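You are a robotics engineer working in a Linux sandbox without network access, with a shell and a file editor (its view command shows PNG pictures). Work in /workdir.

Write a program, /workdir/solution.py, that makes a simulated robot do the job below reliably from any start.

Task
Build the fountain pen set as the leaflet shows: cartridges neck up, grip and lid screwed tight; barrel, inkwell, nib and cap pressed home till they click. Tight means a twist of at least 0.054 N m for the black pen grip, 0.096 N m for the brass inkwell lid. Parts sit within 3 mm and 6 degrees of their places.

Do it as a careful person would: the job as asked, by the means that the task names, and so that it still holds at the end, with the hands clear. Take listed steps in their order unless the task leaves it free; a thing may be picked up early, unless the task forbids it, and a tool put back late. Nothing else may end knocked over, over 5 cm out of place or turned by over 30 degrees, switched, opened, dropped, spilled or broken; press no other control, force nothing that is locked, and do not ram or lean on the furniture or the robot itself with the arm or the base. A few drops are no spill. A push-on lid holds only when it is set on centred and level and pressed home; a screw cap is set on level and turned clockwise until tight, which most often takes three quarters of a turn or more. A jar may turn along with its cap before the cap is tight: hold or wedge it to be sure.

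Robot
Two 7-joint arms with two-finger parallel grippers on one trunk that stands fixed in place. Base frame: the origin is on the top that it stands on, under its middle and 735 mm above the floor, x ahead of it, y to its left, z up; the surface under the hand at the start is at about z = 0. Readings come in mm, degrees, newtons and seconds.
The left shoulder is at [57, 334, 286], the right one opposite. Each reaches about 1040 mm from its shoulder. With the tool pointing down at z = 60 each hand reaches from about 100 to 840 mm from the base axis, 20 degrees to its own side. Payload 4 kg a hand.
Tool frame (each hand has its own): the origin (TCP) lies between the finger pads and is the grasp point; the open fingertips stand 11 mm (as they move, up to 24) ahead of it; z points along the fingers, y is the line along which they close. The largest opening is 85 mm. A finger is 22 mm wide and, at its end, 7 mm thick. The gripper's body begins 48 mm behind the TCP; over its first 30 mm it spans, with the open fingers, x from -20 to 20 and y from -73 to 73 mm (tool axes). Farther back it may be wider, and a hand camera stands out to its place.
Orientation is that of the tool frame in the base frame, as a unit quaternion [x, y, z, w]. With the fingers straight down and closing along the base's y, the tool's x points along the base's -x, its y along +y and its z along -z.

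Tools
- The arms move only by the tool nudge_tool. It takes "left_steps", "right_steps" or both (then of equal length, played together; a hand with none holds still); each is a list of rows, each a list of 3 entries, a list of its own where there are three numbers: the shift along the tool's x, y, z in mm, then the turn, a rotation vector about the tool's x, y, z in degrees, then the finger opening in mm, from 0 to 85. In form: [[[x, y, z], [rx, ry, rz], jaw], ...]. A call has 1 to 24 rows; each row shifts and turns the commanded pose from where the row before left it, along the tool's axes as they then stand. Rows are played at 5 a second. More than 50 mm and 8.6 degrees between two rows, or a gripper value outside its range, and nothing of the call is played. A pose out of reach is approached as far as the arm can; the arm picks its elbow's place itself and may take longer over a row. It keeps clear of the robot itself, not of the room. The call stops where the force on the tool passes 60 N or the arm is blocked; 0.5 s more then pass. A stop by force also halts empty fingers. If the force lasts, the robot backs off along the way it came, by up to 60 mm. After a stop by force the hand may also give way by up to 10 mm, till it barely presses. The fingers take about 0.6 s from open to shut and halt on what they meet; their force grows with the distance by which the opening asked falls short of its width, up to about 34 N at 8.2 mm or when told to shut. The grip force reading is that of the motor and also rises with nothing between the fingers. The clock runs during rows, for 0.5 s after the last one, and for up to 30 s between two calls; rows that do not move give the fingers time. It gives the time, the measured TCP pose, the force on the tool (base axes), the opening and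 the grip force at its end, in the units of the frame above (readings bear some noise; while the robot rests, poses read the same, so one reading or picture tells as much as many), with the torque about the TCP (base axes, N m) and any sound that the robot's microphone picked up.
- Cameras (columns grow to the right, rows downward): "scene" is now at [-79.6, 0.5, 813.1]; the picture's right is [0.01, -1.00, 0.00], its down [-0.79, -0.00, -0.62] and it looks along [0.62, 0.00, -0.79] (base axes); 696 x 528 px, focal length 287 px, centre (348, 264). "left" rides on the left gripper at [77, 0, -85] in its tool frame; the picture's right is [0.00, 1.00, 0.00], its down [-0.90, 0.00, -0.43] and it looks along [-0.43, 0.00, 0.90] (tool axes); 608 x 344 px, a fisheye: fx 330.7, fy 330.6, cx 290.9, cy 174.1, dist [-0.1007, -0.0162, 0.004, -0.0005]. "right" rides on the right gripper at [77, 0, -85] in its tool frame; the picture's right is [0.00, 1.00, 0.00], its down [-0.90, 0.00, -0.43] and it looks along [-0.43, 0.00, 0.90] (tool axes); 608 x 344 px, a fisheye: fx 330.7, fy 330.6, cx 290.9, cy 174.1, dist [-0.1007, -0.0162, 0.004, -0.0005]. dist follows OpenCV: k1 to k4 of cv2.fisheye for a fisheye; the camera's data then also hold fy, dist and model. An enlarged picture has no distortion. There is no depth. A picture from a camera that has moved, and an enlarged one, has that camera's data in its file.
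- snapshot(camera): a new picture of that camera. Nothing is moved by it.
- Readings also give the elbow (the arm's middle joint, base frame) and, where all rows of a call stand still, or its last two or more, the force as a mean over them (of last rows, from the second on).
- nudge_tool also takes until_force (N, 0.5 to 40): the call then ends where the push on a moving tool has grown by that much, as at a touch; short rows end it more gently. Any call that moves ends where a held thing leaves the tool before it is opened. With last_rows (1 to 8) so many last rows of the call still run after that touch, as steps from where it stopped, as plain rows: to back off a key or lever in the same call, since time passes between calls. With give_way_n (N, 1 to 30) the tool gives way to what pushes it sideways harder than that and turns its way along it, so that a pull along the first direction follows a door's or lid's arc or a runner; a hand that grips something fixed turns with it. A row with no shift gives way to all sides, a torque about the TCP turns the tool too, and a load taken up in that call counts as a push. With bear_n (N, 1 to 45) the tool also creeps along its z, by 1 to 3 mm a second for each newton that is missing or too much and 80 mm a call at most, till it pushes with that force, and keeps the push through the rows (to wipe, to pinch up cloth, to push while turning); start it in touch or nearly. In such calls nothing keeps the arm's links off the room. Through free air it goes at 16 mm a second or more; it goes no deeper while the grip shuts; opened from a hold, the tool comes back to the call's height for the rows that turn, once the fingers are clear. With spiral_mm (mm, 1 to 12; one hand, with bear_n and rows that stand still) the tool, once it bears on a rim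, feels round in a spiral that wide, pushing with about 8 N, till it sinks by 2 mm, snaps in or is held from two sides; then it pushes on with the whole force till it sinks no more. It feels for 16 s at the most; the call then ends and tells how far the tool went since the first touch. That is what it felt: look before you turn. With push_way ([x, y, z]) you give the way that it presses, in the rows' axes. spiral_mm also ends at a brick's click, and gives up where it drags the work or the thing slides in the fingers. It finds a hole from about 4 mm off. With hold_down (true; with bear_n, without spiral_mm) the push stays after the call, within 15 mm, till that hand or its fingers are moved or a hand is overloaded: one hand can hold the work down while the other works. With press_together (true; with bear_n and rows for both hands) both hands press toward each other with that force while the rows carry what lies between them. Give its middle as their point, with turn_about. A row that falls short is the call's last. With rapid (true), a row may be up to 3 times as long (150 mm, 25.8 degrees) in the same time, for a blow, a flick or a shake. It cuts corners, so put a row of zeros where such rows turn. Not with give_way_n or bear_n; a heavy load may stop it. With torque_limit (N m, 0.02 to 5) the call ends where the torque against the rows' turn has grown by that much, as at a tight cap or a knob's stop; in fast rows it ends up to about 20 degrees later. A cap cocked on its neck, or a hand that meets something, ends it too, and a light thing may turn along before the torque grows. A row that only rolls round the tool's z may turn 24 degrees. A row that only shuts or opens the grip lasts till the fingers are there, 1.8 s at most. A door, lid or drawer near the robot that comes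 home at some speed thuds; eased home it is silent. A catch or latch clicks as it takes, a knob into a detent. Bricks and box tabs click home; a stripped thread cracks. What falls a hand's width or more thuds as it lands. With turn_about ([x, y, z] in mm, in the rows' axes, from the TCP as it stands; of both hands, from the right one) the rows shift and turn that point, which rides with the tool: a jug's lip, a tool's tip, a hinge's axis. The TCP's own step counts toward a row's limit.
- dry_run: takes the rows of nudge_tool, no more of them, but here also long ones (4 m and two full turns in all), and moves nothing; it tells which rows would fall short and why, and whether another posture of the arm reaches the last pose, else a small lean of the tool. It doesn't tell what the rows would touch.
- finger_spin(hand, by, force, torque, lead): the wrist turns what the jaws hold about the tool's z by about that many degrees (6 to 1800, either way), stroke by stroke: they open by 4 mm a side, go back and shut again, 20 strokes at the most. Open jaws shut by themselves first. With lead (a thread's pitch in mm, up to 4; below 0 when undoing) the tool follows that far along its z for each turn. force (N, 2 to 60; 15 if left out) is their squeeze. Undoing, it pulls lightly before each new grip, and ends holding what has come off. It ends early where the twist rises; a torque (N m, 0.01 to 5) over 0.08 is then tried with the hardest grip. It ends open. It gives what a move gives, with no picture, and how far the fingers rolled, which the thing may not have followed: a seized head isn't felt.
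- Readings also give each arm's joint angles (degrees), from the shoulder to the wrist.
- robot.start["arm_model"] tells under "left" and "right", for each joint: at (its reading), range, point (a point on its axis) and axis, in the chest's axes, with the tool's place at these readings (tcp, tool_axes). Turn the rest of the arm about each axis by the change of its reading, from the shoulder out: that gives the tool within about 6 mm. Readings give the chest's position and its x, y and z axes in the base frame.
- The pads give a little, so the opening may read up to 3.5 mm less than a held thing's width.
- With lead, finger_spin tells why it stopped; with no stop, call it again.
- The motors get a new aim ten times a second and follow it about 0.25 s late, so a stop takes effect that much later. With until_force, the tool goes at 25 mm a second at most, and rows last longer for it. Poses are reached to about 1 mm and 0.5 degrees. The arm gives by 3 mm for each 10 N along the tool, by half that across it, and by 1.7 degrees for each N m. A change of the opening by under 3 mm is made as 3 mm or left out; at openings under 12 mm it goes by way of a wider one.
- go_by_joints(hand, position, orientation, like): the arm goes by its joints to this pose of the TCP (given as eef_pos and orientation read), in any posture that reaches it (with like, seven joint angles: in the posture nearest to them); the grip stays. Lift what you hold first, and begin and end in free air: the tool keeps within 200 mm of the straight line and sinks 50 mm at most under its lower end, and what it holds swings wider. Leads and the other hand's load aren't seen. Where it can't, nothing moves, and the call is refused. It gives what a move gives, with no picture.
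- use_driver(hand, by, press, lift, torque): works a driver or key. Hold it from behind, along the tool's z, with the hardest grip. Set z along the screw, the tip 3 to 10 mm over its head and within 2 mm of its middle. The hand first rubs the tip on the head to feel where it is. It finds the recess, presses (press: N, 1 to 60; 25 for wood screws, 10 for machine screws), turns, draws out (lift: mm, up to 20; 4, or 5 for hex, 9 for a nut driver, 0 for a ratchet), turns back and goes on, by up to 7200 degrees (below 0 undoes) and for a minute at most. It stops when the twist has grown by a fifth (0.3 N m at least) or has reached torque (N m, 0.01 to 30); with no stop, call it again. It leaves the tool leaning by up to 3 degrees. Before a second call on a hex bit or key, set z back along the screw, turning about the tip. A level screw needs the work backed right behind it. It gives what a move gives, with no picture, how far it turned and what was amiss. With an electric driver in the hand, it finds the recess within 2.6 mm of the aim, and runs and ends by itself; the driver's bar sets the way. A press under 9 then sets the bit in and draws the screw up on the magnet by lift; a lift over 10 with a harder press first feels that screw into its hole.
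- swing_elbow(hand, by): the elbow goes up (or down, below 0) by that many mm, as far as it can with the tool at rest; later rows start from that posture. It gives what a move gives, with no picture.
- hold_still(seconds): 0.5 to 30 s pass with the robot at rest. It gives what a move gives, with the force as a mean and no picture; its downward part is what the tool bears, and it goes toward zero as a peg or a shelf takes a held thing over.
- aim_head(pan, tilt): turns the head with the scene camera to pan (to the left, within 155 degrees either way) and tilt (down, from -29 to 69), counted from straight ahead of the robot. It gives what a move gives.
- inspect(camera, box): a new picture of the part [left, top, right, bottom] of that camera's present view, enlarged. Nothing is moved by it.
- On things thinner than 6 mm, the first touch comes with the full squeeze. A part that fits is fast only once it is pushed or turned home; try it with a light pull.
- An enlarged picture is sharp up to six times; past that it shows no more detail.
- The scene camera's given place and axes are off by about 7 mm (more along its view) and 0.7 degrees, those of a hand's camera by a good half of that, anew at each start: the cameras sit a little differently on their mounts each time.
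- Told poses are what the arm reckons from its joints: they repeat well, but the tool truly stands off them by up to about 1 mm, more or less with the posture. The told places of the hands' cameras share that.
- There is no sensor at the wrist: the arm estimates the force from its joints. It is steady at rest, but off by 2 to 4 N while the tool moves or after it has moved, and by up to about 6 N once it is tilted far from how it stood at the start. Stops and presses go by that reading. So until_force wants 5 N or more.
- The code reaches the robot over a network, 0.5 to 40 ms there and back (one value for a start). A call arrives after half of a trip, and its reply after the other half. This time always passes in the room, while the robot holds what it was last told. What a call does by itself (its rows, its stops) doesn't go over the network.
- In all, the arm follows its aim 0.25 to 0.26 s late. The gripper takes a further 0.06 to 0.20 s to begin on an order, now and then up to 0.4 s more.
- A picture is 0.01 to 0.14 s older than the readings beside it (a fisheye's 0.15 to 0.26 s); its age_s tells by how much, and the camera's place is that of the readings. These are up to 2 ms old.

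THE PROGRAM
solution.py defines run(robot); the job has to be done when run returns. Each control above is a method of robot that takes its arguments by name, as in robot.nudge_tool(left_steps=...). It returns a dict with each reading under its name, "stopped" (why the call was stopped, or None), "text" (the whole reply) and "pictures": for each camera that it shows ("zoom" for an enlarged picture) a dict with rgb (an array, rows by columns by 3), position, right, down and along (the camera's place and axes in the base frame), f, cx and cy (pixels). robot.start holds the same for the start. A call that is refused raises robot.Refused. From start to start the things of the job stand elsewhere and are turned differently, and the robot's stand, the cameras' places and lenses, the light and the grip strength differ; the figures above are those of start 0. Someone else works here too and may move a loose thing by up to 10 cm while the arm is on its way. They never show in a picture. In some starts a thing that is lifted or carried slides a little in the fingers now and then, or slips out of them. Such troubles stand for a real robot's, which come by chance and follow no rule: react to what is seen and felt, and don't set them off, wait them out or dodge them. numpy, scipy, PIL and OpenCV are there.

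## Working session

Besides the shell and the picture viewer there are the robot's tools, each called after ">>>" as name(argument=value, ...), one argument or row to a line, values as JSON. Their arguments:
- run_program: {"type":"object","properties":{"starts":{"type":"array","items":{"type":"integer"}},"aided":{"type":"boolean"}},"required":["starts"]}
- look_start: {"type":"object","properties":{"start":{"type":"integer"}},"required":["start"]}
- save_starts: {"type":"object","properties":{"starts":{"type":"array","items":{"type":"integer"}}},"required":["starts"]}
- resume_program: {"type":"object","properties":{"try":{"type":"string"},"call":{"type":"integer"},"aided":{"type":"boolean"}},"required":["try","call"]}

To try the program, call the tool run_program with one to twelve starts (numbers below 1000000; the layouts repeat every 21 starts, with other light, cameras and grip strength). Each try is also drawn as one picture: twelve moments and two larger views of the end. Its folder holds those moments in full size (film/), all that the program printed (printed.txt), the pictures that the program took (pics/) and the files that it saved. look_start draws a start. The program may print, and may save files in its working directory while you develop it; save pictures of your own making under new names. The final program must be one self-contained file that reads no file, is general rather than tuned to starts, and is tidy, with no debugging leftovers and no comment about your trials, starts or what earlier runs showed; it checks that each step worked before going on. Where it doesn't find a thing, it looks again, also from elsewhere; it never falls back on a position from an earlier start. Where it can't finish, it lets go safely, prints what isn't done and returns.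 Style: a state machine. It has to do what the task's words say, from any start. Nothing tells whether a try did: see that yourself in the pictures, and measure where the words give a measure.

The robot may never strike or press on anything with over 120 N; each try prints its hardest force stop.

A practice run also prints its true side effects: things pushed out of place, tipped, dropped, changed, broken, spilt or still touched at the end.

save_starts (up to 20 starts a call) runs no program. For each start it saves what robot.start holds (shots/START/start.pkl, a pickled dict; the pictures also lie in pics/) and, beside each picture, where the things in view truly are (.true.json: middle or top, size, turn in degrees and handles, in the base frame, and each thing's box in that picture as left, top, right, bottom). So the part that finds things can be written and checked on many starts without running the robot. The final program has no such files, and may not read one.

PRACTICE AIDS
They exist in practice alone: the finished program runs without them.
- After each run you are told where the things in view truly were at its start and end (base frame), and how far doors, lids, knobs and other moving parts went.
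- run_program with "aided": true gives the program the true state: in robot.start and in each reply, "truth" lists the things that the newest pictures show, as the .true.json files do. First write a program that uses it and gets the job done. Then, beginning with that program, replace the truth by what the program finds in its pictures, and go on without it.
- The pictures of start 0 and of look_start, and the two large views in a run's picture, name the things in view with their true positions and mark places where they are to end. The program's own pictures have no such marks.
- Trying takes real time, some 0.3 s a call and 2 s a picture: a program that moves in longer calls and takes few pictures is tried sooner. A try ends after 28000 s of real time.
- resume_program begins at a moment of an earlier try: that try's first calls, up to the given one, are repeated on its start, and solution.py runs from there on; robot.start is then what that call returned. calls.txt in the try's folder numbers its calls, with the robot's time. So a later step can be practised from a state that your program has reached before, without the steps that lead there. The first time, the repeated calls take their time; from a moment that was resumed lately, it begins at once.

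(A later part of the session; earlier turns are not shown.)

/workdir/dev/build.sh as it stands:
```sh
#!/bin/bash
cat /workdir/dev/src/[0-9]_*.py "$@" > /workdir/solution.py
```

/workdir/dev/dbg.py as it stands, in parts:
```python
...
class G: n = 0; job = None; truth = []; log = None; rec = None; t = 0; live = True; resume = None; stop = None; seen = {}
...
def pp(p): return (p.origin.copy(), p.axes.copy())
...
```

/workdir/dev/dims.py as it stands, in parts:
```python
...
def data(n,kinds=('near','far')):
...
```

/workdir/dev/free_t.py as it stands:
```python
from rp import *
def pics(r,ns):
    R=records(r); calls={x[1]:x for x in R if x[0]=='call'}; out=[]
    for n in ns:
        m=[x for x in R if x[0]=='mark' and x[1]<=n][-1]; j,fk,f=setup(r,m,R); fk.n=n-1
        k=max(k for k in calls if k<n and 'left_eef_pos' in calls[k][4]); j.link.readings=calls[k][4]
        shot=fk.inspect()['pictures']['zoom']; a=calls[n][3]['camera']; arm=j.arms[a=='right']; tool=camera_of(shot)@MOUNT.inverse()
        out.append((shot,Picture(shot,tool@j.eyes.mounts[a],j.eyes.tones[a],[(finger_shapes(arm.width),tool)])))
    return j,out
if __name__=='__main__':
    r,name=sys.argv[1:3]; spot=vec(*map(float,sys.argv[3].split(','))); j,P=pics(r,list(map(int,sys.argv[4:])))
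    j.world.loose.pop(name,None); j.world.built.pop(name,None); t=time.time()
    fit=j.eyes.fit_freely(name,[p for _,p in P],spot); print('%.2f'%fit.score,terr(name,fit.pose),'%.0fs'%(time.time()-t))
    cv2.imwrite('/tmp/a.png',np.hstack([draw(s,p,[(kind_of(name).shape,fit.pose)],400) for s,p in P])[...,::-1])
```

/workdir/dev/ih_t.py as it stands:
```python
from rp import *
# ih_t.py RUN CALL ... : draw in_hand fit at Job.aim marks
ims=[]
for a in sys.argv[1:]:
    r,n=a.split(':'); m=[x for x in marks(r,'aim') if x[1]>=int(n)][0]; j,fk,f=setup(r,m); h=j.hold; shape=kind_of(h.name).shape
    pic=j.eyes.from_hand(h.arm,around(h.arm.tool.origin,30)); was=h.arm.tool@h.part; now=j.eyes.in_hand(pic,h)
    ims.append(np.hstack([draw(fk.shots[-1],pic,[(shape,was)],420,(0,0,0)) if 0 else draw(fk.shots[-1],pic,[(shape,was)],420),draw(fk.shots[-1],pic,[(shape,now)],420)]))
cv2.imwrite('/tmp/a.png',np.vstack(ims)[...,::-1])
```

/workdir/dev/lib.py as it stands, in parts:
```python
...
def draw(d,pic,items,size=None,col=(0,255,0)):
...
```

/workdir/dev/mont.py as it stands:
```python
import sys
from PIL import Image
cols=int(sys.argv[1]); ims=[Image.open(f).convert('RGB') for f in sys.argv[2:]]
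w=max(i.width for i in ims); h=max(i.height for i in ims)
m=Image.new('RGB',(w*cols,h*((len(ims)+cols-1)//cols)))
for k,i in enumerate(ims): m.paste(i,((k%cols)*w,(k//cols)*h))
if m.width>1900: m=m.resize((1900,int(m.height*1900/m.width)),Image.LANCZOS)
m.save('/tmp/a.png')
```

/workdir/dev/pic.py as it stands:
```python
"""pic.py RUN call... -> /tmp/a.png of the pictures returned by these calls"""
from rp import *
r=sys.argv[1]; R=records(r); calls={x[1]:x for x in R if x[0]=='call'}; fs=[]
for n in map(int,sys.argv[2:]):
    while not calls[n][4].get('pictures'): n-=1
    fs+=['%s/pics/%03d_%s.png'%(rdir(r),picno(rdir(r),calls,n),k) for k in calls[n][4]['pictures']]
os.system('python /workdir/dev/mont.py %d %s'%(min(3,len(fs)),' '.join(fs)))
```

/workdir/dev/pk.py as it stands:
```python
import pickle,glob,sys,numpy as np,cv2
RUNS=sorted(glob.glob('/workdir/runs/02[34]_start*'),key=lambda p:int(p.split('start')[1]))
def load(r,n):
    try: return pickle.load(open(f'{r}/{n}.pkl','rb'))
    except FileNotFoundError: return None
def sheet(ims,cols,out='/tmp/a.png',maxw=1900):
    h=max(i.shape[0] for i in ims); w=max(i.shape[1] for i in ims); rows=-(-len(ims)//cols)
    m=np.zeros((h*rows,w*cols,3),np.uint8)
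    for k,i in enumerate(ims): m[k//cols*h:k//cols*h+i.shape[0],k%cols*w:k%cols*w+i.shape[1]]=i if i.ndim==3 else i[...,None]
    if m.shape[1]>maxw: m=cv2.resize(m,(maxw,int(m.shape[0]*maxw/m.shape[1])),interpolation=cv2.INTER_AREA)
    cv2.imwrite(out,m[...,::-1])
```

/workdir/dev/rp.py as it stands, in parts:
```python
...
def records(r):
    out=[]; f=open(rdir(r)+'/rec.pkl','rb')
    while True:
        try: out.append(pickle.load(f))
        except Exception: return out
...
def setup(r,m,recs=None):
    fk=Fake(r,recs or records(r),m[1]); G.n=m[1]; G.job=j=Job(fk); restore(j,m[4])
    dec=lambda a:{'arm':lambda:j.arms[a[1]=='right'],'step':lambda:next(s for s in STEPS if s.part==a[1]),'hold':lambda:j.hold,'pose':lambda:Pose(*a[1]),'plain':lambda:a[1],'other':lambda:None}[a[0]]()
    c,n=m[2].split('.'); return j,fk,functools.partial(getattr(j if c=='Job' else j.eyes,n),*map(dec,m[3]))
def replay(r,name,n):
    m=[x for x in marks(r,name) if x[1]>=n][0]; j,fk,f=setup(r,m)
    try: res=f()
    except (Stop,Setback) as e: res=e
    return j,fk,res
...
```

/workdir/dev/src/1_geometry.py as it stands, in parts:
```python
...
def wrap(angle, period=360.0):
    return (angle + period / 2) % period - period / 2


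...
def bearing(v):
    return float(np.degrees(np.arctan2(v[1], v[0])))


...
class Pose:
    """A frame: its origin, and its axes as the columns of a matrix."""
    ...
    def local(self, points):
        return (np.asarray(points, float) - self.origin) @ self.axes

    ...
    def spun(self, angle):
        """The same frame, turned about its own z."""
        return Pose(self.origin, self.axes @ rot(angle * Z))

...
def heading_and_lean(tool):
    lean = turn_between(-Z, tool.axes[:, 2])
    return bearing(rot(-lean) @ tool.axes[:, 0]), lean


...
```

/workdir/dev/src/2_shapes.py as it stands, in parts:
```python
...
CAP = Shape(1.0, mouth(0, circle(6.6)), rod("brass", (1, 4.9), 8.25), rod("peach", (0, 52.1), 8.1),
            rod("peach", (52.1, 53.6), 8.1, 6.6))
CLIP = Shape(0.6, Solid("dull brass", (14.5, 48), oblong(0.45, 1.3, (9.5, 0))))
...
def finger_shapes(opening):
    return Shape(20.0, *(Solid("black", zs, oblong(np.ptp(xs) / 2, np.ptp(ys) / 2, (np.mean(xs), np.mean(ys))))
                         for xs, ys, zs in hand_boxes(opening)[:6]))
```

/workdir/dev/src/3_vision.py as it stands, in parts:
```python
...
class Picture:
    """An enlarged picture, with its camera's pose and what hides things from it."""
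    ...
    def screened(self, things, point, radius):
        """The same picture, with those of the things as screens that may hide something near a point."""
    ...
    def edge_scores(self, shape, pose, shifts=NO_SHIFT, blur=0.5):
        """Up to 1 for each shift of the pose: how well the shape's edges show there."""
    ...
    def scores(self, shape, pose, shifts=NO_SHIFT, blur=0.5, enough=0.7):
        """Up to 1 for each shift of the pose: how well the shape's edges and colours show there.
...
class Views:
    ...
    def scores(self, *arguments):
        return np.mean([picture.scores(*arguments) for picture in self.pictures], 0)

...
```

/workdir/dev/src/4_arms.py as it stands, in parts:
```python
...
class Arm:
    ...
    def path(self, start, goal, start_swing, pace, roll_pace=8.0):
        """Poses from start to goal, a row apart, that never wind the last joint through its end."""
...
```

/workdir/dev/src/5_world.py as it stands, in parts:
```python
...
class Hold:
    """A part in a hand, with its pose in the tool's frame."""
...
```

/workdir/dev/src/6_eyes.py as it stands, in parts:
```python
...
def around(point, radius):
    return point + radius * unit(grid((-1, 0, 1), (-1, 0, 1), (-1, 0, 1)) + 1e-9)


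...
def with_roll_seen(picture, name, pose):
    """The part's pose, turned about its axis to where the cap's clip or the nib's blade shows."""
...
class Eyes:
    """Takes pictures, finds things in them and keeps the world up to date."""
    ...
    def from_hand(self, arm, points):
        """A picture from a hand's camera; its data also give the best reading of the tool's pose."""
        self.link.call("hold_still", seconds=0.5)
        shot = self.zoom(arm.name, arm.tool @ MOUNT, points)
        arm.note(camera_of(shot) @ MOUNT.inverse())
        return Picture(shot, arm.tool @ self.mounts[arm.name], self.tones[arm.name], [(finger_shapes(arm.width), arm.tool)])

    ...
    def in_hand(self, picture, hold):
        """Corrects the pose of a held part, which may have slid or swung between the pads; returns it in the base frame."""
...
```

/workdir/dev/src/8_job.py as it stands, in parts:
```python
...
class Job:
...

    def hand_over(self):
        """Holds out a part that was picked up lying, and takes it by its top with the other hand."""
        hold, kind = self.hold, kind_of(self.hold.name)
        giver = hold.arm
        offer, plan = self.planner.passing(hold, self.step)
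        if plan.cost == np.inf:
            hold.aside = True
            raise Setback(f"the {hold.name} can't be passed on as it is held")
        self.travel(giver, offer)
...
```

>>> run_program(
  starts=[21,22,24,25,27,28,30,40],
  aided=true,
)

```text
start 21: the program ran to its end; ended at 725 s after 411 calls; force stops 0; side effects: none; picture: runs/044_start21/film.png
truly, at the start (base frame, mm): green marble stand middle [243.0, 188.0, 33.0], turned -93.0 degrees; ink cartridge middle [223.0, -162.0, 46.0], turned -91.0 degrees; ink cartridge middle [222.0, -207.0, 46.0], turned -91.0 degrees; ink cartridge middle [221.0, -252.0, 46.0], turned -91.0 degrees; six-sided pen barrel middle [368.0, 62.0, 44.0], turned -91.0 degrees; black pen grip middle [407.0, -123.0, 16.0], turned -137.0 degrees; gold pen nib middle [371.0, 172.0, 30.0], turned -91.0 degrees; peach pen cap middle [280.0, 328.0, 17.0], turned -146.0 degrees; blue inkwell middle [275.0, -131.0, 29.0], turned 139.0 degrees; brass inkwell lid middle [368.0, -333.0, 16.0], turned -166.0 degrees; pen set leaflet middle [578.0, -19.0, 133.0], turned -90.0 degrees; cream craft board middle [297.0, -6.0, 12.0], turned -91.0 degrees
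truly, at the end (base frame, mm): green marble stand middle [245.0, 187.0, 33.0], turned -94.0 degrees; ink cartridge middle [245.0, 187.0, 77.0], turned -97.0 degrees; ink cartridge middle [258.0, 127.0, 68.0], turned -139.0 degrees; ink cartridge middle [224.0, 130.0, 68.0], turned -154.0 degrees; six-sided pen barrel middle [245.0, 187.0, 66.0], turned -97.0 degrees; black pen grip middle [245.0, 187.0, 112.0], turned -126.0 degrees; gold pen nib middle [245.0, 187.0, 136.0], turned -94.0 degrees; peach pen cap middle [245.0, 186.0, 133.0], turned -94.0 degrees; blue inkwell middle [249.0, 245.0, 42.0], turned 176.0 degrees; brass inkwell lid middle [249.0, 245.0, 61.0], turned -94.0 degrees; orange t-shirt middle [211.0, 587.0, 38.0], its own corners (two of the hem, then the upper outer ends) [[138.0, 587.0, 1.0], [210.0, 601.0, 1.0], [264.0, 494.0, 1.0], [162.0, 672.0, 1.0]], the middle of its top edge [290.0, 578.0, 7.0], 19% lying open
The barrel is in place.
The cartridge 1 is in place.
The grip is in place.
The nib is in place.
The cap is in place.
The inkwell is in place.
The lid is in place.
The cartridge 2 is in place.
The cartridge 3 is in place.
The pen set is built.

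start 22: the program ran to its end; ended at 749 s after 425 calls; force stops 0; side effects: none; picture: runs/044_start22/film.png
truly, at the start (base frame, mm): green marble stand middle [237.0, 92.0, 33.0], turned -77.0 degrees; ink cartridge middle [235.0, -207.0, 46.0], turned -90.0 degrees; ink cartridge middle [235.0, -252.0, 46.0], turned -90.0 degrees; ink cartridge middle [235.0, -297.0, 46.0], turned -90.0 degrees; six-sided pen barrel middle [375.0, 20.0, 44.0], turned -90.0 degrees; black pen grip middle [270.0, -139.0, 16.0], turned 109.0 degrees; gold pen nib middle [375.0, 130.0, 30.0], turned -90.0 degrees; peach pen cap middle [265.0, 259.0, 17.0], turned -131.0 degrees; blue inkwell middle [430.0, -54.0, 29.0], turned 37.0 degrees; brass inkwell lid middle [354.0, -349.0, 16.0], turned 99.0 degrees; pen set leaflet middle [572.0, -50.0, 133.0], turned -90.0 degrees; cream craft board middle [305.0, -50.0, 12.0], turned -90.0 degrees
truly, at the end (base frame, mm): green marble stand middle [237.0, 92.0, 33.0], turned -77.0 degrees; ink cartridge middle [237.0, 92.0, 77.0], turned -91.0 degrees; ink cartridge middle [267.0, 40.0, 68.0], turned -136.0 degrees; ink cartridge middle [234.0, 32.0, 68.0], turned 148.0 degrees; six-sided pen barrel middle [237.0, 92.0, 66.0], turned -136.0 degrees; black pen grip middle [237.0, 92.0, 112.0], turned -136.0 degrees; peach pen cap middle [238.0, 91.0, 133.0], turned -63.0 degrees; blue inkwell middle [224.0, 149.0, 42.0], turned 12.0 degrees; brass inkwell lid middle [224.0, 149.0, 61.0], turned 168.0 degrees; orange t-shirt middle [211.0, 537.0, 38.0], its own corners (two of the hem, then the upper outer ends) [[138.0, 537.0, 1.0], [210.0, 551.0, 1.0], [264.0, 444.0, 1.0], [162.0, 622.0, 1.0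]], the middle of its top edge [290.0, 528.0, 7.0], 19% lying open
The barrel is in place.
The cartridge 1 is in place.
The grip is in place.
The nib is in place.
The cap is in place.
The inkwell is in place.
The lid is in place.
The cartridge 2 is in place.
The cartridge 3 is in place.
The pen set is built.

start 24: the program ran to its end; ended at 817 s after 455 calls; force stops 0; side effects: none; picture: runs/044_start24/film.png
truly, at the start (base frame, mm): green marble stand middle [237.0, 236.0, 33.0], turned 101.0 degrees; ink cartridge middle [235.0, -107.0, 46.0], turned -90.0 degrees; ink cartridge middle [235.0, -152.0, 46.0], turned -90.0 degrees; ink cartridge middle [235.0, -197.0, 46.0], turned -90.0 degrees; six-sided pen barrel middle [375.0, 120.0, 44.0], turned -90.0 degrees; black pen grip middle [359.0, 26.0, 16.0], turned -125.0 degrees; gold pen nib middle [375.0, 230.0, 30.0], turned -90.0 degrees; peach pen cap middle [327.0, 339.0, 17.0], turned -44.0 degrees; blue inkwell middle [373.0, -170.0, 29.0], turned -152.0 degrees; brass inkwell lid middle [259.0, 21.0, 16.0], turned -164.0 degrees; pen set leaflet middle [573.0, 41.0, 133.0], turned -91.0 degrees; cream craft board middle [305.0, 50.0, 12.0], turned -90.0 degrees
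truly, at the end (base frame, mm): green marble stand middle [239.0, 237.0, 33.0], turned 101.0 degrees; ink cartridge middle [239.0, 237.0, 78.0], turned -19.0 degrees; ink cartridge middle [211.0, 290.0, 68.0], turned -19.0 degrees; ink cartridge middle [245.0, 297.0, 68.0], turned 11.0 degrees; six-sided pen barrel middle [239.0, 237.0, 66.0], turned -19.0 degrees; black pen grip middle [239.0, 237.0, 112.0], turned 166.0 degrees; gold pen nib middle [239.0, 237.0, 136.0], turned 100.0 degrees; peach pen cap middle [239.0, 238.0, 133.0], turned 102.0 degrees; blue inkwell middle [250.0, 180.0, 42.0], turned -169.0 degrees; brass inkwell lid middle [250.0, 180.0, 61.0], turned -77.0 degrees; orange t-shirt middle [211.0, 637.0, 38.0], its own corners (two of the hem, then the upper outer ends) [[138.0, 637.0, 1.0], [210.0, 651.0, 1.0], [264.0, 544.0, 1.0], [162.0, 722.0, 1.0]], the middle of its top edge [290.0, 628.0, 7.0], 19% lying open
The barrel is in place.
The cartridge 1 is in place.
The grip is in place.
The nib is in place.
PUSH: the cap isn't on the stand
The cap is in place.
The inkwell is in place.
The lid is in place.
The cartridge 2 is in place.
The cartridge 3 is in place.
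The pen set is built.

start 25: the program ran to its end; ended at 819 s after 458 calls; force stops 0; side effects: none; picture: runs/044_start25/film.png
truly, at the start (base frame, mm): green marble stand middle [239.0, 84.0, 33.0], turned 6.0 degrees; ink cartridge middle [235.0, -107.0, 46.0], turned -90.0 degrees; ink cartridge middle [235.0, -152.0, 46.0], turned -90.0 degrees; ink cartridge middle [235.0, -197.0, 46.0], turned -90.0 degrees; six-sided pen barrel middle [375.0, 120.0, 44.0], turned -90.0 degrees; black pen grip middle [446.0, -19.0, 16.0], turned 175.0 degrees; gold pen nib middle [375.0, 230.0, 30.0], turned -90.0 degrees; peach pen cap middle [240.0, 176.0, 17.0], turned -135.0 degrees; blue inkwell middle [287.0, 203.0, 29.0], turned -178.0 degrees; brass inkwell lid middle [406.0, -250.0, 16.0], turned 57.0 degrees; pen set leaflet middle [572.0, 34.0, 133.0], turned -90.0 degrees; cream craft board middle [305.0, 50.0, 12.0], turned -90.0 degrees
truly, at the end (base frame, mm): green marble stand middle [240.0, 85.0, 33.0], turned 6.0 degrees; ink cartridge middle [240.0, 85.0, 77.0], turned -84.0 degrees; ink cartridge middle [296.0, 108.0, 68.0], turned -82.0 degrees; ink cartridge middle [300.0, 74.0, 68.0], turned -144.0 degrees; six-sided pen barrel middle [240.0, 85.0, 66.0], turned -174.0 degrees; black pen grip middle [240.0, 85.0, 112.0], turned 163.0 degrees; gold pen nib middle [240.0, 85.0, 136.0], turned 15.0 degrees; peach pen cap middle [241.0, 85.0, 133.0], turned 7.0 degrees; blue inkwell middle [182.0, 79.0, 42.0], turned 4.0 degrees; brass inkwell lid middle [182.0, 79.0, 61.0], turned 107.0 degrees; orange t-shirt middle [211.0, 637.0, 38.0], its own corners (two of the hem, then the upper outer ends) [[137.0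, 637.0, 1.0], [210.0, 651.0, 1.0], [264.0, 544.0, 1.0], [161.0, 722.0, 1.0]], the middle of its top edge [290.0, 628.0, 7.0], 19% lying open
The barrel is in place.
The cartridge 1 is in place.
The grip is in place.
The nib is in place.
The cap is in place.
The inkwell is in place.
The lid is in place.
The cartridge 2 is in place.
The cartridge 3 is in place.
The pen set is built.

start 27: the program ran to its end; ended at 798 s after 422 calls; force stops 0; side effects: none; picture: runs/044_start27/film.png
truly, at the start (base frame, mm): green marble stand middle [240.0, 88.0, 33.0], turned 69.0 degrees; ink cartridge middle [235.0, -107.0, 46.0], turned -90.0 degrees; ink cartridge middle [235.0, -152.0, 46.0], turned -90.0 degrees; ink cartridge middle [235.0, -197.0, 46.0], turned -90.0 degrees; six-sided pen barrel middle [375.0, 120.0, 44.0], turned -90.0 degrees; black pen grip middle [305.0, 225.0, 16.0], turned -36.0 degrees; gold pen nib middle [375.0, 230.0, 30.0], turned -90.0 degrees; peach pen cap middle [438.0, 296.0, 17.0], turned 55.0 degrees; blue inkwell middle [399.0, 52.0, 29.0], turned 116.0 degrees; brass inkwell lid middle [415.0, -185.0, 16.0], turned -63.0 degrees; pen set leaflet middle [572.0, 50.0, 133.0], turned -90.0 degrees; cream craft board middle [305.0, 50.0, 12.0], turned -90.0 degrees
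truly, at the end (base frame, mm): green marble stand middle [240.0, 87.0, 33.0], turned 69.0 degrees; ink cartridge middle [244.0, 147.0, 68.0], turned -141.0 degrees; ink cartridge middle [276.0, 135.0, 68.0], turned -81.0 degrees; six-sided pen barrel middle [240.0, 87.0, 66.0], turned -172.0 degrees; black pen grip middle [240.0, 87.0, 112.0], turned 157.0 degrees; gold pen nib middle [240.0, 87.0, 136.0], turned 70.0 degrees; peach pen cap middle [240.0, 88.0, 133.0], turned 65.0 degrees; blue inkwell middle [219.0, 33.0, 42.0], turned 69.0 degrees; brass inkwell lid middle [219.0, 33.0, 61.0], turned -6.0 degrees; orange t-shirt middle [211.0, 637.0, 38.0], its own corners (two of the hem, then the upper outer ends) [[137.0, 637.0, 1.0], [210.0, 651.0, 1.0], [264.0, 544.0, 1.0], [161.0, 722.0, 1.0]], the middle of its top edge [290.0, 628.0, 7.0], 19% lying open
The barrel is in place.
The cartridge 1 is in place.
The grip is in place.
PICK: the nib is stuck
CHECK: the nib isn't on the stand
The nib is in place.
The cap is in place.
The inkwell is in place.
EXAMINE: the lid is nowhere in sight
The lid is in place.
The cartridge 2 is in place.
The cartridge 3 is in place.
The pen set is built.

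start 28: the program ran to its end; ended at 927 s after 463 calls; force stops 0; side effects: none; picture: runs/044_start28/film.png
truly, at the start (base frame, mm): green marble stand middle [245.0, 120.0, 33.0], turned -89.0 degrees; ink cartridge middle [233.0, -145.0, 46.0], turned -89.0 degrees; ink cartridge middle [234.0, -190.0, 46.0], turned -89.0 degrees; ink cartridge middle [234.0, -235.0, 46.0], turned -89.0 degrees; six-sided pen barrel middle [370.0, 83.0, 44.0], turned -89.0 degrees; black pen grip middle [362.0, 47.0, 16.0], turned 24.0 degrees; gold pen nib middle [369.0, 193.0, 30.0], turned -89.0 degrees; peach pen cap middle [296.0, 316.0, 17.0], turned 10.0 degrees; blue inkwell middle [430.0, -51.0, 29.0], turned 21.0 degrees; brass inkwell lid middle [272.0, -255.0, 16.0], turned 159.0 degrees; pen set leaflet middle [576.0, -14.0, 133.0], turned -90.0 degrees; cream craft board middle [301.0, 12.0, 12.0], turned -89.0 degrees
truly, at the end (base frame, mm): green marble stand middle [246.0, 121.0, 33.0], turned -89.0 degrees; ink cartridge middle [246.0, 121.0, 77.0], turned -89.0 degrees; ink cartridge middle [264.0, 63.0, 68.0], turned -149.0 degrees; ink cartridge middle [230.0, 63.0, 68.0], turned -150.0 degrees; six-sided pen barrel middle [246.0, 121.0, 66.0], turned -89.0 degrees; black pen grip middle [246.0, 121.0, 112.0], turned -131.0 degrees; gold pen nib middle [246.0, 121.0, 136.0], turned -90.0 degrees; peach pen cap middle [246.0, 120.0, 133.0], turned -90.0 degrees; blue inkwell middle [246.0, 179.0, 42.0], turned 1.0 degrees; brass inkwell lid middle [246.0, 179.0, 61.0], turned 130.0 degrees; orange t-shirt middle [211.0, 587.0, 38.0], its own corners (two of the hem, then the upper outer ends) [[137.0, 587.0, 1.0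], [210.0, 601.0, 1.0], [264.0, 494.0, 1.0], [161.0, 672.0, 1.0]], the middle of its top edge [290.0, 578.0, 7.0], 19% lying open
The barrel is in place.
The cartridge 1 is in place.
The grip is in place.
The nib is in place.
INSERT: the cap doesn't go in
The cap is in place.
The inkwell is in place.
The lid is in place.
The cartridge 2 is in place.
CHECK: the cartridge 3 isn't on the stand
The cartridge 3 is in place.
The pen set is built.

start 30: the program ran to its end; ended at 756 s after 432 calls; force stops 0; side effects: none; picture: runs/044_start30/film.png
truly, at the start (base frame, mm): green marble stand middle [300.0, 108.0, 33.0], turned -90.0 degrees; ink cartridge middle [285.0, -157.0, 46.0], turned -90.0 degrees; ink cartridge middle [285.0, -202.0, 46.0], turned -90.0 degrees; ink cartridge middle [285.0, -247.0, 46.0], turned -90.0 degrees; six-sided pen barrel middle [425.0, 70.0, 44.0], turned -90.0 degrees; black pen grip middle [421.0, 35.0, 16.0], turned -6.0 degrees; gold pen nib middle [425.0, 180.0, 30.0], turned -90.0 degrees; peach pen cap middle [454.0, 289.0, 17.0], turned 64.0 degrees; blue inkwell middle [416.0, -190.0, 29.0], turned 12.0 degrees; brass inkwell lid middle [294.0, -290.0, 16.0], turned 103.0 degrees; pen set leaflet middle [621.0, 24.0, 133.0], turned -90.0 degrees; cream craft board middle [355.0, 0.0, 12.0], turned -90.0 degrees
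truly, at the end (base frame, mm): green marble stand middle [300.0, 110.0, 33.0], turned -90.0 degrees; ink cartridge middle [300.0, 110.0, 77.0], turned -91.0 degrees; ink cartridge middle [317.0, 52.0, 68.0], turned -30.0 degrees; ink cartridge middle [283.0, 51.0, 68.0], turned -151.0 degrees; six-sided pen barrel middle [300.0, 110.0, 66.0], turned -91.0 degrees; black pen grip middle [300.0, 110.0, 112.0], turned 149.0 degrees; gold pen nib middle [300.0, 110.0, 136.0], turned -90.0 degrees; peach pen cap middle [300.0, 109.0, 133.0], turned -89.0 degrees; blue inkwell middle [300.0, 168.0, 42.0], turned 90.0 degrees; brass inkwell lid middle [300.0, 168.0, 61.0], turned 148.0 degrees; orange t-shirt middle [261.0, 587.0, 38.0], its own corners (two of the hem, then the upper outer ends) [[188.0, 587.0, 1.0], [260.0, 601.0, 1.0], [314.0, 494.0, 1.0], [212.0, 672.0, 1.0]], the middle of its top edge [340.0, 578.0, 7.0], 19% lying open
The barrel is in place.
The cartridge 1 is in place.
The grip is in place.
The nib is in place.
The cap is in place.
The inkwell is in place.
The lid is in place.
The cartridge 2 is in place.
The cartridge 3 is in place.
The pen set is built.

start 40: the program ran to its end; ended at 752 s after 420 calls; force stops 0; side effects: none; picture: runs/044_start40/film.png
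truly, at the start (base frame, mm): green marble stand middle [244.0, 186.0, 33.0], turned -81.0 degrees; ink cartridge middle [230.0, -125.0, 46.0], turned -91.0 degrees; ink cartridge middle [229.0, -170.0, 46.0], turned -91.0 degrees; ink cartridge middle [228.0, -215.0, 46.0], turned -91.0 degrees; six-sided pen barrel middle [374.0, 99.0, 44.0], turned -91.0 degrees; black pen grip middle [341.0, 210.0, 16.0], turned -117.0 degrees; gold pen nib middle [376.0, 209.0, 30.0], turned -91.0 degrees; peach pen cap middle [285.0, 369.0, 17.0], turned 148.0 degrees; blue inkwell middle [398.0, -150.0, 29.0], turned 130.0 degrees; brass inkwell lid middle [405.0, -225.0, 16.0], turned 17.0 degrees; pen set leaflet middle [577.0, -42.0, 133.0], turned -91.0 degrees; cream craft board middle [303.0, 30.0, 12.0], turned -91.0 degrees
truly, at the end (base frame, mm): green marble stand middle [244.0, 186.0, 33.0], turned -81.0 degrees; ink cartridge middle [244.0, 186.0, 77.0], turned -96.0 degrees; ink cartridge middle [270.0, 131.0, 68.0], turned -127.0 degrees; ink cartridge middle [236.0, 126.0, 68.0], turned 143.0 degrees; six-sided pen barrel middle [244.0, 186.0, 66.0], turned -81.0 degrees; black pen grip middle [244.0, 186.0, 112.0], turned 162.0 degrees; peach pen cap middle [245.0, 185.0, 133.0], turned -82.0 degrees; blue inkwell middle [236.0, 243.0, 42.0], turned -172.0 degrees; brass inkwell lid middle [236.0, 243.0, 61.0], turned 85.0 degrees; orange t-shirt middle [211.0, 637.0, 38.0], its own corners (two of the hem, then the upper outer ends) [[138.0, 637.0, 1.0], [210.0, 651.0, 1.0], [264.0, 544.0, 1.0], [162.0, 722.0, 1.0]], the middle of its top edge [290.0, 628.0, 7.0], 19% lying open
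The barrel is in place.
The cartridge 1 is in place.
The grip is in place.
The nib is in place.
The cap is in place.
The inkwell is in place.
The lid is in place.
The cartridge 2 is in place.
The cartridge 3 is in place.
The pen set is built.
```

```bash
cd /workdir/dev; python ok.py 044; grep "cap" ../runs/044_start22/log.txt | grep -v "==" | cut -c1-170
```

```text
044_start21 totals [1078.0, 718.0] {'snap': 5, 'pop': 1} Fmax 23 stand moved 2 |
044_start22 totals [1081.0, 723.0] {'snap': 5, 'pop': 1} Fmax 28 stand moved 0 | cap e[1.2 0.7 0. ] t0 y14
044_start24 totals [1076.0, 704.0] {'snap': 5, 'pop': 1} Fmax 32 stand moved 2 |
044_start25 totals [1073.0, 719.0] {'snap': 5, 'pop': 1} Fmax 24 stand moved 1 |
044_start27 totals [1080.0, 720.0] {'snap': 5, 'pop': 1} Fmax 25 stand moved 1 | cap e[0.9 0.4 0. ] t0 y-4
044_start28 totals [1080.0, 720.0] {'snap': 5, 'pop': 1} Fmax 25 stand moved 1 |
044_start30 totals [1078.0, 719.0] {'snap': 5, 'pop': 1} Fmax 26 stand moved 2 |
044_start40 totals [1079.0, 721.0] {'snap': 5, 'pop': 1} Fmax 27 stand moved 0 |
  21    33   keep cap 0.54 [288.6 243.5  17.2] err [3.3 2.3 0.2] tilt 90/90 yaw 138.8/-131.0
  58    82   keep cap 0.54 [288.6 243.5  17.2] err [3.3 2.3 0.2] tilt 90/90 yaw 138.8/-131.0
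 108   149   keep cap 0.54 [288.7 243.5  17.2] err [3.4 2.3 0.2] tilt 90/90 yaw 138.8/-131.0
 197   325   keep cap 0.53 [288.7 243.6  17.2] err [3.4 2.4 0.2] tilt 90/90 yaw 138.7/-131.0
 224   366   keep cap 0.54 [288.7 243.5  17.2] err [3.4 2.4 0.2] tilt 90/90 yaw 138.7/-131.0
 231   383   fit_freely cap [268.4 261.4  17.2] 0.72 err [0.2 1.9 0.2] tilt 90/90 yaw 139.4/-131.0 cpu 22
 231   383   keep cap 0.72 [285.7 243.3  17.5] err [0.2 1.9 0.2] tilt 90/90 yaw 139.4/-131.0
 239   417   in_hand cap 0.65 moved [-1.7 -0.4 -0.2] [-0.  -4.2  0. ] err [ 0.7  1.8 -1.2] tilt 49/44 yaw 89.2/180.0 seen yaw 90.8
 242   424   offered cap 0.50 moved [0. 0. 0.] [0. 0. 0.] err [ 0.7  1.8 -1.2] tilt 49/44 yaw 89.2/180.0
 251   446   in_hand cap 0.49 moved [-1.6 -0.1  2. ] [-0.7 -2.7 29. ] err [-0.5  1.8 -2.9] tilt 3/4 yaw -106.1/-122.0 seen yaw -128.2
 254   449   in_hand cap 0.52 moved [ 0.4 -0.1 -0. ] [-1.   0.3 23.2] err [-0.9  1.2 -2.7] tilt 0/2 yaw -100.5/-93.0 seen yaw -100.4
 257   453   in_hand cap 0.54 moved [ 0.3 -0.  -0. ] [-0.3  0.2  6.2] err [-0.6  1.1 -2.4] tilt 0/2 yaw -82.7/-69.0 seen yaw -77.4
 270   479   seated cap 0.66 proud -2.8 err [-0.9  1.4 -2.8] tilt 0/1 yaw -76.6/-63.0
```

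```bash
cd /workdir/dev && for s in 21 22 24 25 27 28 30 40; do echo "# $s"; grep -B1 -A1 "heard: pop" ../runs/044_start$s/log.txt | sed 's/ \+/ /g' | cut -c1-140; done; python ih_t.py 044_start22:249 >/dev/null; python pic.py 044_start22 239 242 251 254 257 270
```

```text
# 21
 291 508 . nudge r 3 {'until_force': 12.0} [248.7 244.6 92.5] F [-0.6 0.1 -1.4] w 32.5 
 292 510 . nudge r 5 {'until_force': 7.0} [248. 244.5 85.3] F [-0.1 -0.1 2.6] w 32.5 ['heard: pop']
 292 510 feel_in True foot 49.5
# 22
 356 627 . nudge r 3 [222.1 149.5 79.4] F [-0.6 -0.5 -1. ] w 31.6 
 357 630 . nudge r 8 [222.6 149.8 79.4] F [ 1.9 2.5 -0.7] w 32.4 ['heard: pop']
 358 631 . nudge r 3 [221.6 148.8 78.3] F [ 0.8 0.5 -0.8] w 41.6 ['heard: snap']
# 24
 327 585 . nudge r 5 {'until_force': 7.0} [250.4 179.9 89.8] F [-0.9 -1.4 0.5] w 32.4 stopped in row 5 (right hand): the force on the tool c
 328 602 . nudge r 3 {'bear_n': 10, 'spiral_mm': 3} [249.9 178.7 85.8] F [-1. 1.8 8.4] w 31.6 ['heard: pop']
 328 602 feel_in True foot 47.8
# 25
 364 658 . nudge r 3 [182.2 79.5 81.2] F [-0.2 3. -1.8] w 31.6 
 365 662 . nudge r 15 [182.1 79.5 80.7] F [ 0.1 -1.1 -0.7] w 31.6 ['heard: pop']
 366 663 . nudge r 3 [182. 79.4 79.7] F [ 0.6 0.4 -2.1] w 42.0 ['heard: snap']
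# 27
 314 597 . nudge r 3 {'until_force': 12.0} [220.5 34.2 92.9] F [-0.3 -0.5 -0.5] w 31.5 
 315 599 . nudge r 5 {'until_force': 7.0} [220.6 33.7 84.7] F [ 0.8 -0.1 2.3] w 31.5 ['heard: pop']
 315 599 feel_in True foot 48.9
# 28
 357 702 . nudge r 5 [247.4 180.4 82.3] F [-0.9 1.2 -0.4] w 42.0 
 358 704 . nudge r 3 [246. 180.1 82.7] F [-3.1 -2.8 2.3] w 31.6 ['heard: pop']
 359 706 . nudge r 6 [245.9 179.7 81.7] F [-3. -2.3 5.3] w 31.6 
# 30
 342 599 . nudge r 3 [298.1 169.8 80.9] F [ 2.4 0.5 -0.6] w 32.5 
 343 600 . nudge r 6 [299.7 169.3 81.7] F [ 5. -1.3 2.2] w 32.5 ['heard: pop']
 344 602 . nudge r 3 [299.6 169.3 81.8] F [-0.2 -0.9 -0.2] w 42.3 
# 40
 297 548 . nudge r 3 {'until_force': 12.0} [235.7 244.1 92.5] F [-1.3 -0.7 0. ] w 32.5 
 298 550 . nudge r 5 {'until_force': 7.0} [235.8 243.3 86.1] F [0.2 0.3 2.3] w 32.5 stopped in row 5 (right hand): the force on the tool cha
 298 550 feel_in True foot 50.3
```

View /tmp/a.png

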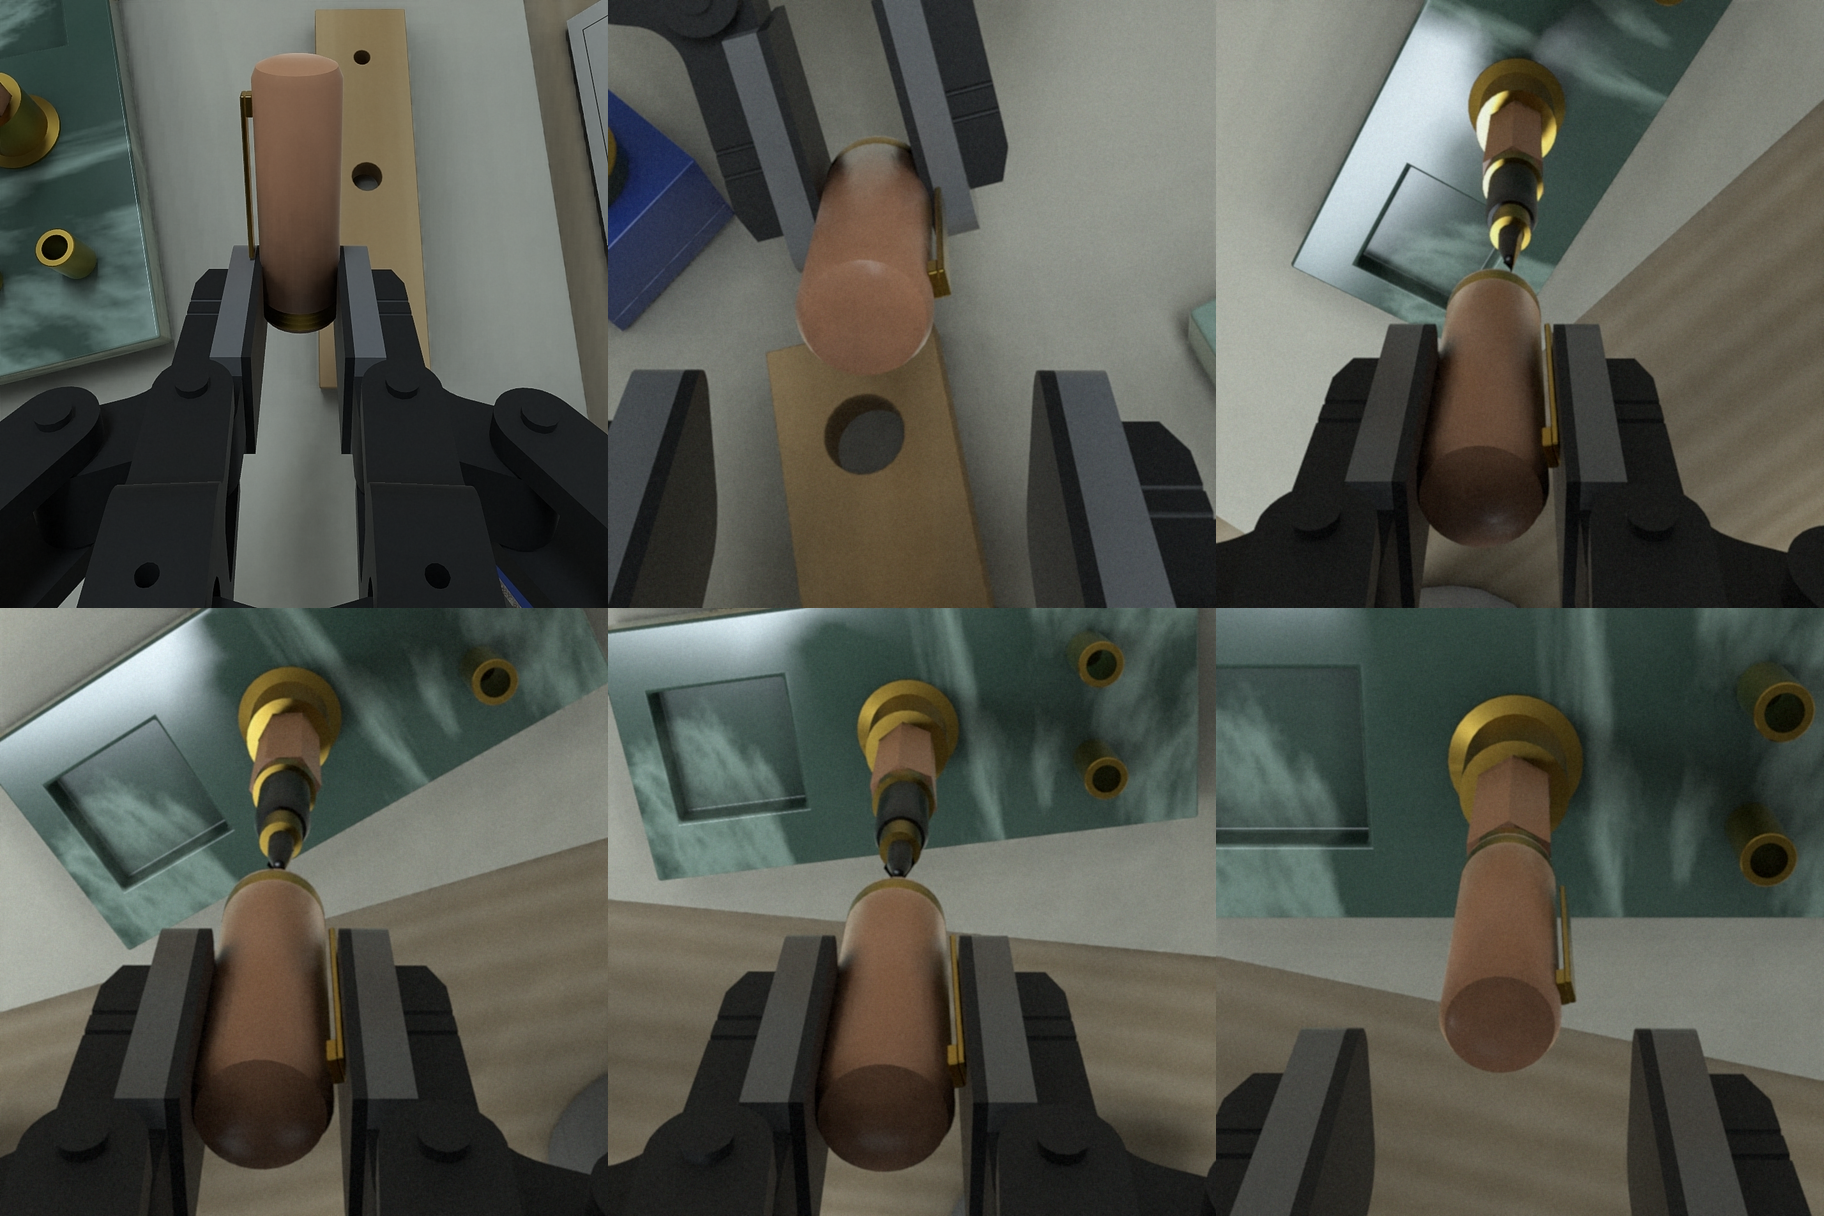

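```bash
cd /workdir/dev && cat clip_t.py | head -30; cat > /tmp/c1.py <<'EOF'
from free_t import *
G.log=open('/dev/null','w')
r='044_start22'
seen=[]
_w=with_roll_seen
def spy(picture,name,pose):
    seen.append((picture,pose)); return _w(picture,name,pose)
import rp, lib
for mod in (rp,lib): mod.with_roll_seen=spy
for name,n in (('examine',224),('hand_over',235),('aim',249)):
    seen.clear(); j,fk,res=replay(r,name,n)
    print(name,res,len(seen))
    for (pic,pose) in seen[:3]:
        p=pic.screened([(CAP,pose)],pose.origin,100)
        sc=[(p.scores(CLIP,pose.spun(t),blur=.3)[0],p.edge_scores(CLIP,pose.spun(t),blur=.3)[0],t) for t in range(-180,180,4)]
        print('  cam at %.0f'%bearing(pose.local(pic.camera.origin)),[('%.2f/%.2f@%d'%s) for s in sorted(sc)[::-1][:6]])
EOF
PYTHONPATH=. python /tmp/c1.py
```

```text
from rp import *
D=pickle.load(open('/workdir/dev/clips.pkl','rb')); ims=[]
for tag,n,shot,cam,scr,tone,pose,o in D:
    pic=Picture(shot,Pose(*cam),tone); pose=Pose(*pose); pic=pic.screened([(CAP,pose)],pose.origin,100)
    sc=np.array([pic.scores(CLIP,pose.spun(t),blur=.3)[0] for t in range(0,360,4)]); b=pose.spun(4*sc.argmax())
    print(len(ims),tag,n,'best %.2f at %d, to camera %.0f; yaw %.0f/%s'%(sc.max(),wrap(4*sc.argmax()),bearing(b.local(pic.camera.origin)),bearing(b.axes[:,0]),o['yaw']))
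    pts=pic.project(pose.place(CAP.corners)); c=(pts.min(0)+pts.max(0))/2; h=np.ptp(pts,axis=0).max()*.58
    im=cv2.warpAffine(shot['rgb'],np.array([[1,0,h-c[0]],[0,1,h-c[1]]])*100/h,(200,200),flags=cv2.INTER_AREA); cv2.putText(im,str(len(ims)),(3,14),0,.5,(0,255,0)); ims.append(im)
ims+=[ims[0]*0]*(-len(ims)%8); cv2.imwrite('/tmp/a.png',np.vstack([np.hstack(ims[i:i+8]) for i in range(0,len(ims),8)])[...,::-1])Traceback (most recent call last):
  File "/tmp/c1.py", line 1, in <module>
    from free_t import *
  File "/workdir/dev/free_t.py", line 1, in <module>
    from rp import *
  File "/workdir/dev/rp.py", line 2, in <module>
    from lib import *
  File "/workdir/dev/lib.py", line 3, in <module>
    from pk import *
  File "/workdir/dev/pk.py", line 1, in <module>
    import pickle,glob,sys,numpy as np,cv2
ModuleNotFoundError: No module named 'cv2'
```

```bash
cd /workdir/dev && python - < /tmp/c1.py
```

```text
examine State.PICK 1
  cam at -157 ['0.77/0.88@132', '0.68/0.85@128', '0.68/0.85@136', '0.66/0.84@124', '0.66/0.83@140', '0.65/0.84@116']
hand_over State.INSERT 1
  cam at 46 ['0.57/0.75@-24', '0.56/0.68@-28', '0.53/0.66@-32', '0.50/0.71@-20', '0.50/0.66@-36', '0.49/0.71@-56']
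aim <function Job.aim.<locals>.tool_at at 0x7f9025fe8040> 6
  cam at 27 ['0.70/0.76@-28', '0.69/0.76@-36', '0.68/0.82@-56', '0.67/0.81@-52', '0.67/0.67@-80', '0.65/0.70@-84']
  cam at 56 ['0.72/0.81@-24', '0.69/0.74@0', '0.68/0.75@-8', '0.67/0.82@-20', '0.66/0.81@-28', '0.65/0.69@-4']
  cam at 56 ['0.72/0.80@-24', '0.68/0.77@-8', '0.67/0.81@-20', '0.66/0.71@0', '0.65/0.80@-28', '0.65/0.65@-52']
```

```bash
cd /workdir/dev && cat > cap_data.py <<'EOF'
from rp import *
import lib
G.log=open('/dev/null','w'); data=[]
_w=with_roll_seen
for r in sorted(glob.glob('/workdir/runs/0[345]*')):
    if not os.path.exists(r+'/rec.pkl') or int(os.path.basename(r)[:3])<37: continue
    R=records(r)
    for m in [x for x in R if x[0]=='mark' and x[2]=='Job.aim' and x[4]['steps'][0]=='cap']:
        j,fk,f=setup(r,m,R); h=j.hold
        pic=j.eyes.from_hand(h.arm,around(h.arm.tool.origin,30))
        c=[o for o in G.truth if o['name'].split()[-1]=='cap']
        if not c: continue
        data.append((os.path.basename(r),m[1],fk.shots[-1],pp(pic.camera),pp(h.arm.tool),h.arm.width,j.eyes.tones[h.arm.name],pp(h.part),c[0]))
pickle.dump(data,open('/workdir/dev/caps.pkl','wb')); print(len(data))
EOF
python cap_data.py; cat > cap_t.py <<'EOF'
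from rp import *
G.log=open('/dev/null','w'); ims=[]
for tag,n,shot,cam,tool,w,tone,part,o in pickle.load(open('/workdir/dev/caps.pkl','rb')):
    tool=Pose(*tool); pic=Picture(shot,Pose(*cam),tone,[(finger_shapes(w),tool)])
    arm=type('A',(),dict(tool=tool,width=w))(); h=Hold(arm,'cap',Pose(*part)); was=tool@h.part
    now=Eyes.in_hand(None,pic,h); seen=with_roll_seen(pic,'cap',now); hd=heading_and_lean(tool)[0]
    print(len(ims),tag,n,'w',w,'true rel %.0f | err prior %.1f final %.1f seen %.1f score %.2f'%(wrap(o['yaw']-hd),wrap(was.yaw-o['yaw']),wrap(now.yaw-o['yaw']),wrap(seen.yaw-o['yaw']),pic.screened([(CAP,seen)],seen.origin,100).scores(CLIP,seen,blur=.3)[0]))
    ims.append(draw(shot,pic,[(CLIP,now)],230))
ims+=[ims[0]*0]*(-len(ims)%8); cv2.imwrite('/tmp/a.png',np.vstack([np.hstack(ims[i:i+8]) for i in range(0,len(ims),8)])[...,::-1])
EOF
python cap_t.py
```

```text
21
0 037_start2 216 w 16.4 true rel -27 | err prior -3.1 final -0.9 seen -2.4 score 0.80
1 037_start3 223 w 16.4 true rel -2 | err prior 1.9 final 2.9 seen 4.1 score 0.64
2 037_start6 232 w 16.0 true rel -1 | err prior 1.2 final 2.3 seen 3.5 score 0.66
3 038_start10 243 w 16.1 true rel -1 | err prior 1.3 final 2.0 seen 2.8 score 0.53
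4 038_start10 251 w 16.1 true rel -1 | err prior 2.0 final 1.9 seen 2.6 score 0.54
5 038_start11 222 w 16.3 true rel 31 | err prior -1.3 final 0.0 seen 0.8 score 0.74
6 038_start8 240 w 16.0 true rel -31 | err prior 1.0 final 1.5 seen 2.1 score 0.86
7 041_start12 290 w 16.1 true rel -29 | err prior -1.3 final -1.4 seen 2.2 score 0.83
8 041_start13 313 w 16.4 true rel 28 | err prior 2.0 final 2.0 seen 2.0 score 0.85
9 041_start14 413 w 16.3 true rel 33 | err prior -2.8 final -0.9 seen 2.6 score 0.57
10 044_start21 236 w 15.9 true rel 31 | err prior -0.5 final -0.2 seen 0.2 score 0.81
11 044_start22 249 w 18.8 true rel -75 | err prior 44.9 final 15.9 seen -6.2 score 0.69
12 044_start24 239 w 16.0 true rel -29 | err prior -1.2 final -0.5 seen 0.1 score 0.70
13 044_start25 252 w 16.5 true rel 2 | err prior -2.0 final -0.9 seen 0.2 score 0.71
14 044_start27 248 w 16.4 true rel -2 | err prior 2.4 final 3.1 seen 3.9 score 0.65
15 044_start28 240 w 16.0 true rel 30 | err prior -0.2 final 0.1 seen 0.5 score 0.76
16 044_start28 247 w 16.0 true rel 30 | err prior 0.0 final 0.1 seen 0.4 score 0.74
17 044_start28 258 w 16.0 true rel 30 | err prior 0.2 final 0.2 seen 0.5 score 0.74
18 044_start28 270 w 16.0 true rel 30 | err prior 0.6 final 0.7 seen 1.2 score 0.75
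19 044_start30 241 w 16.1 true rel -29 | err prior -1.2 final -1.3 seen -1.3 score 0.84
20 044_start40 240 w 15.9 true rel 30 | err prior -0.3 final 0.2 seen 0.9 score 0.83
```

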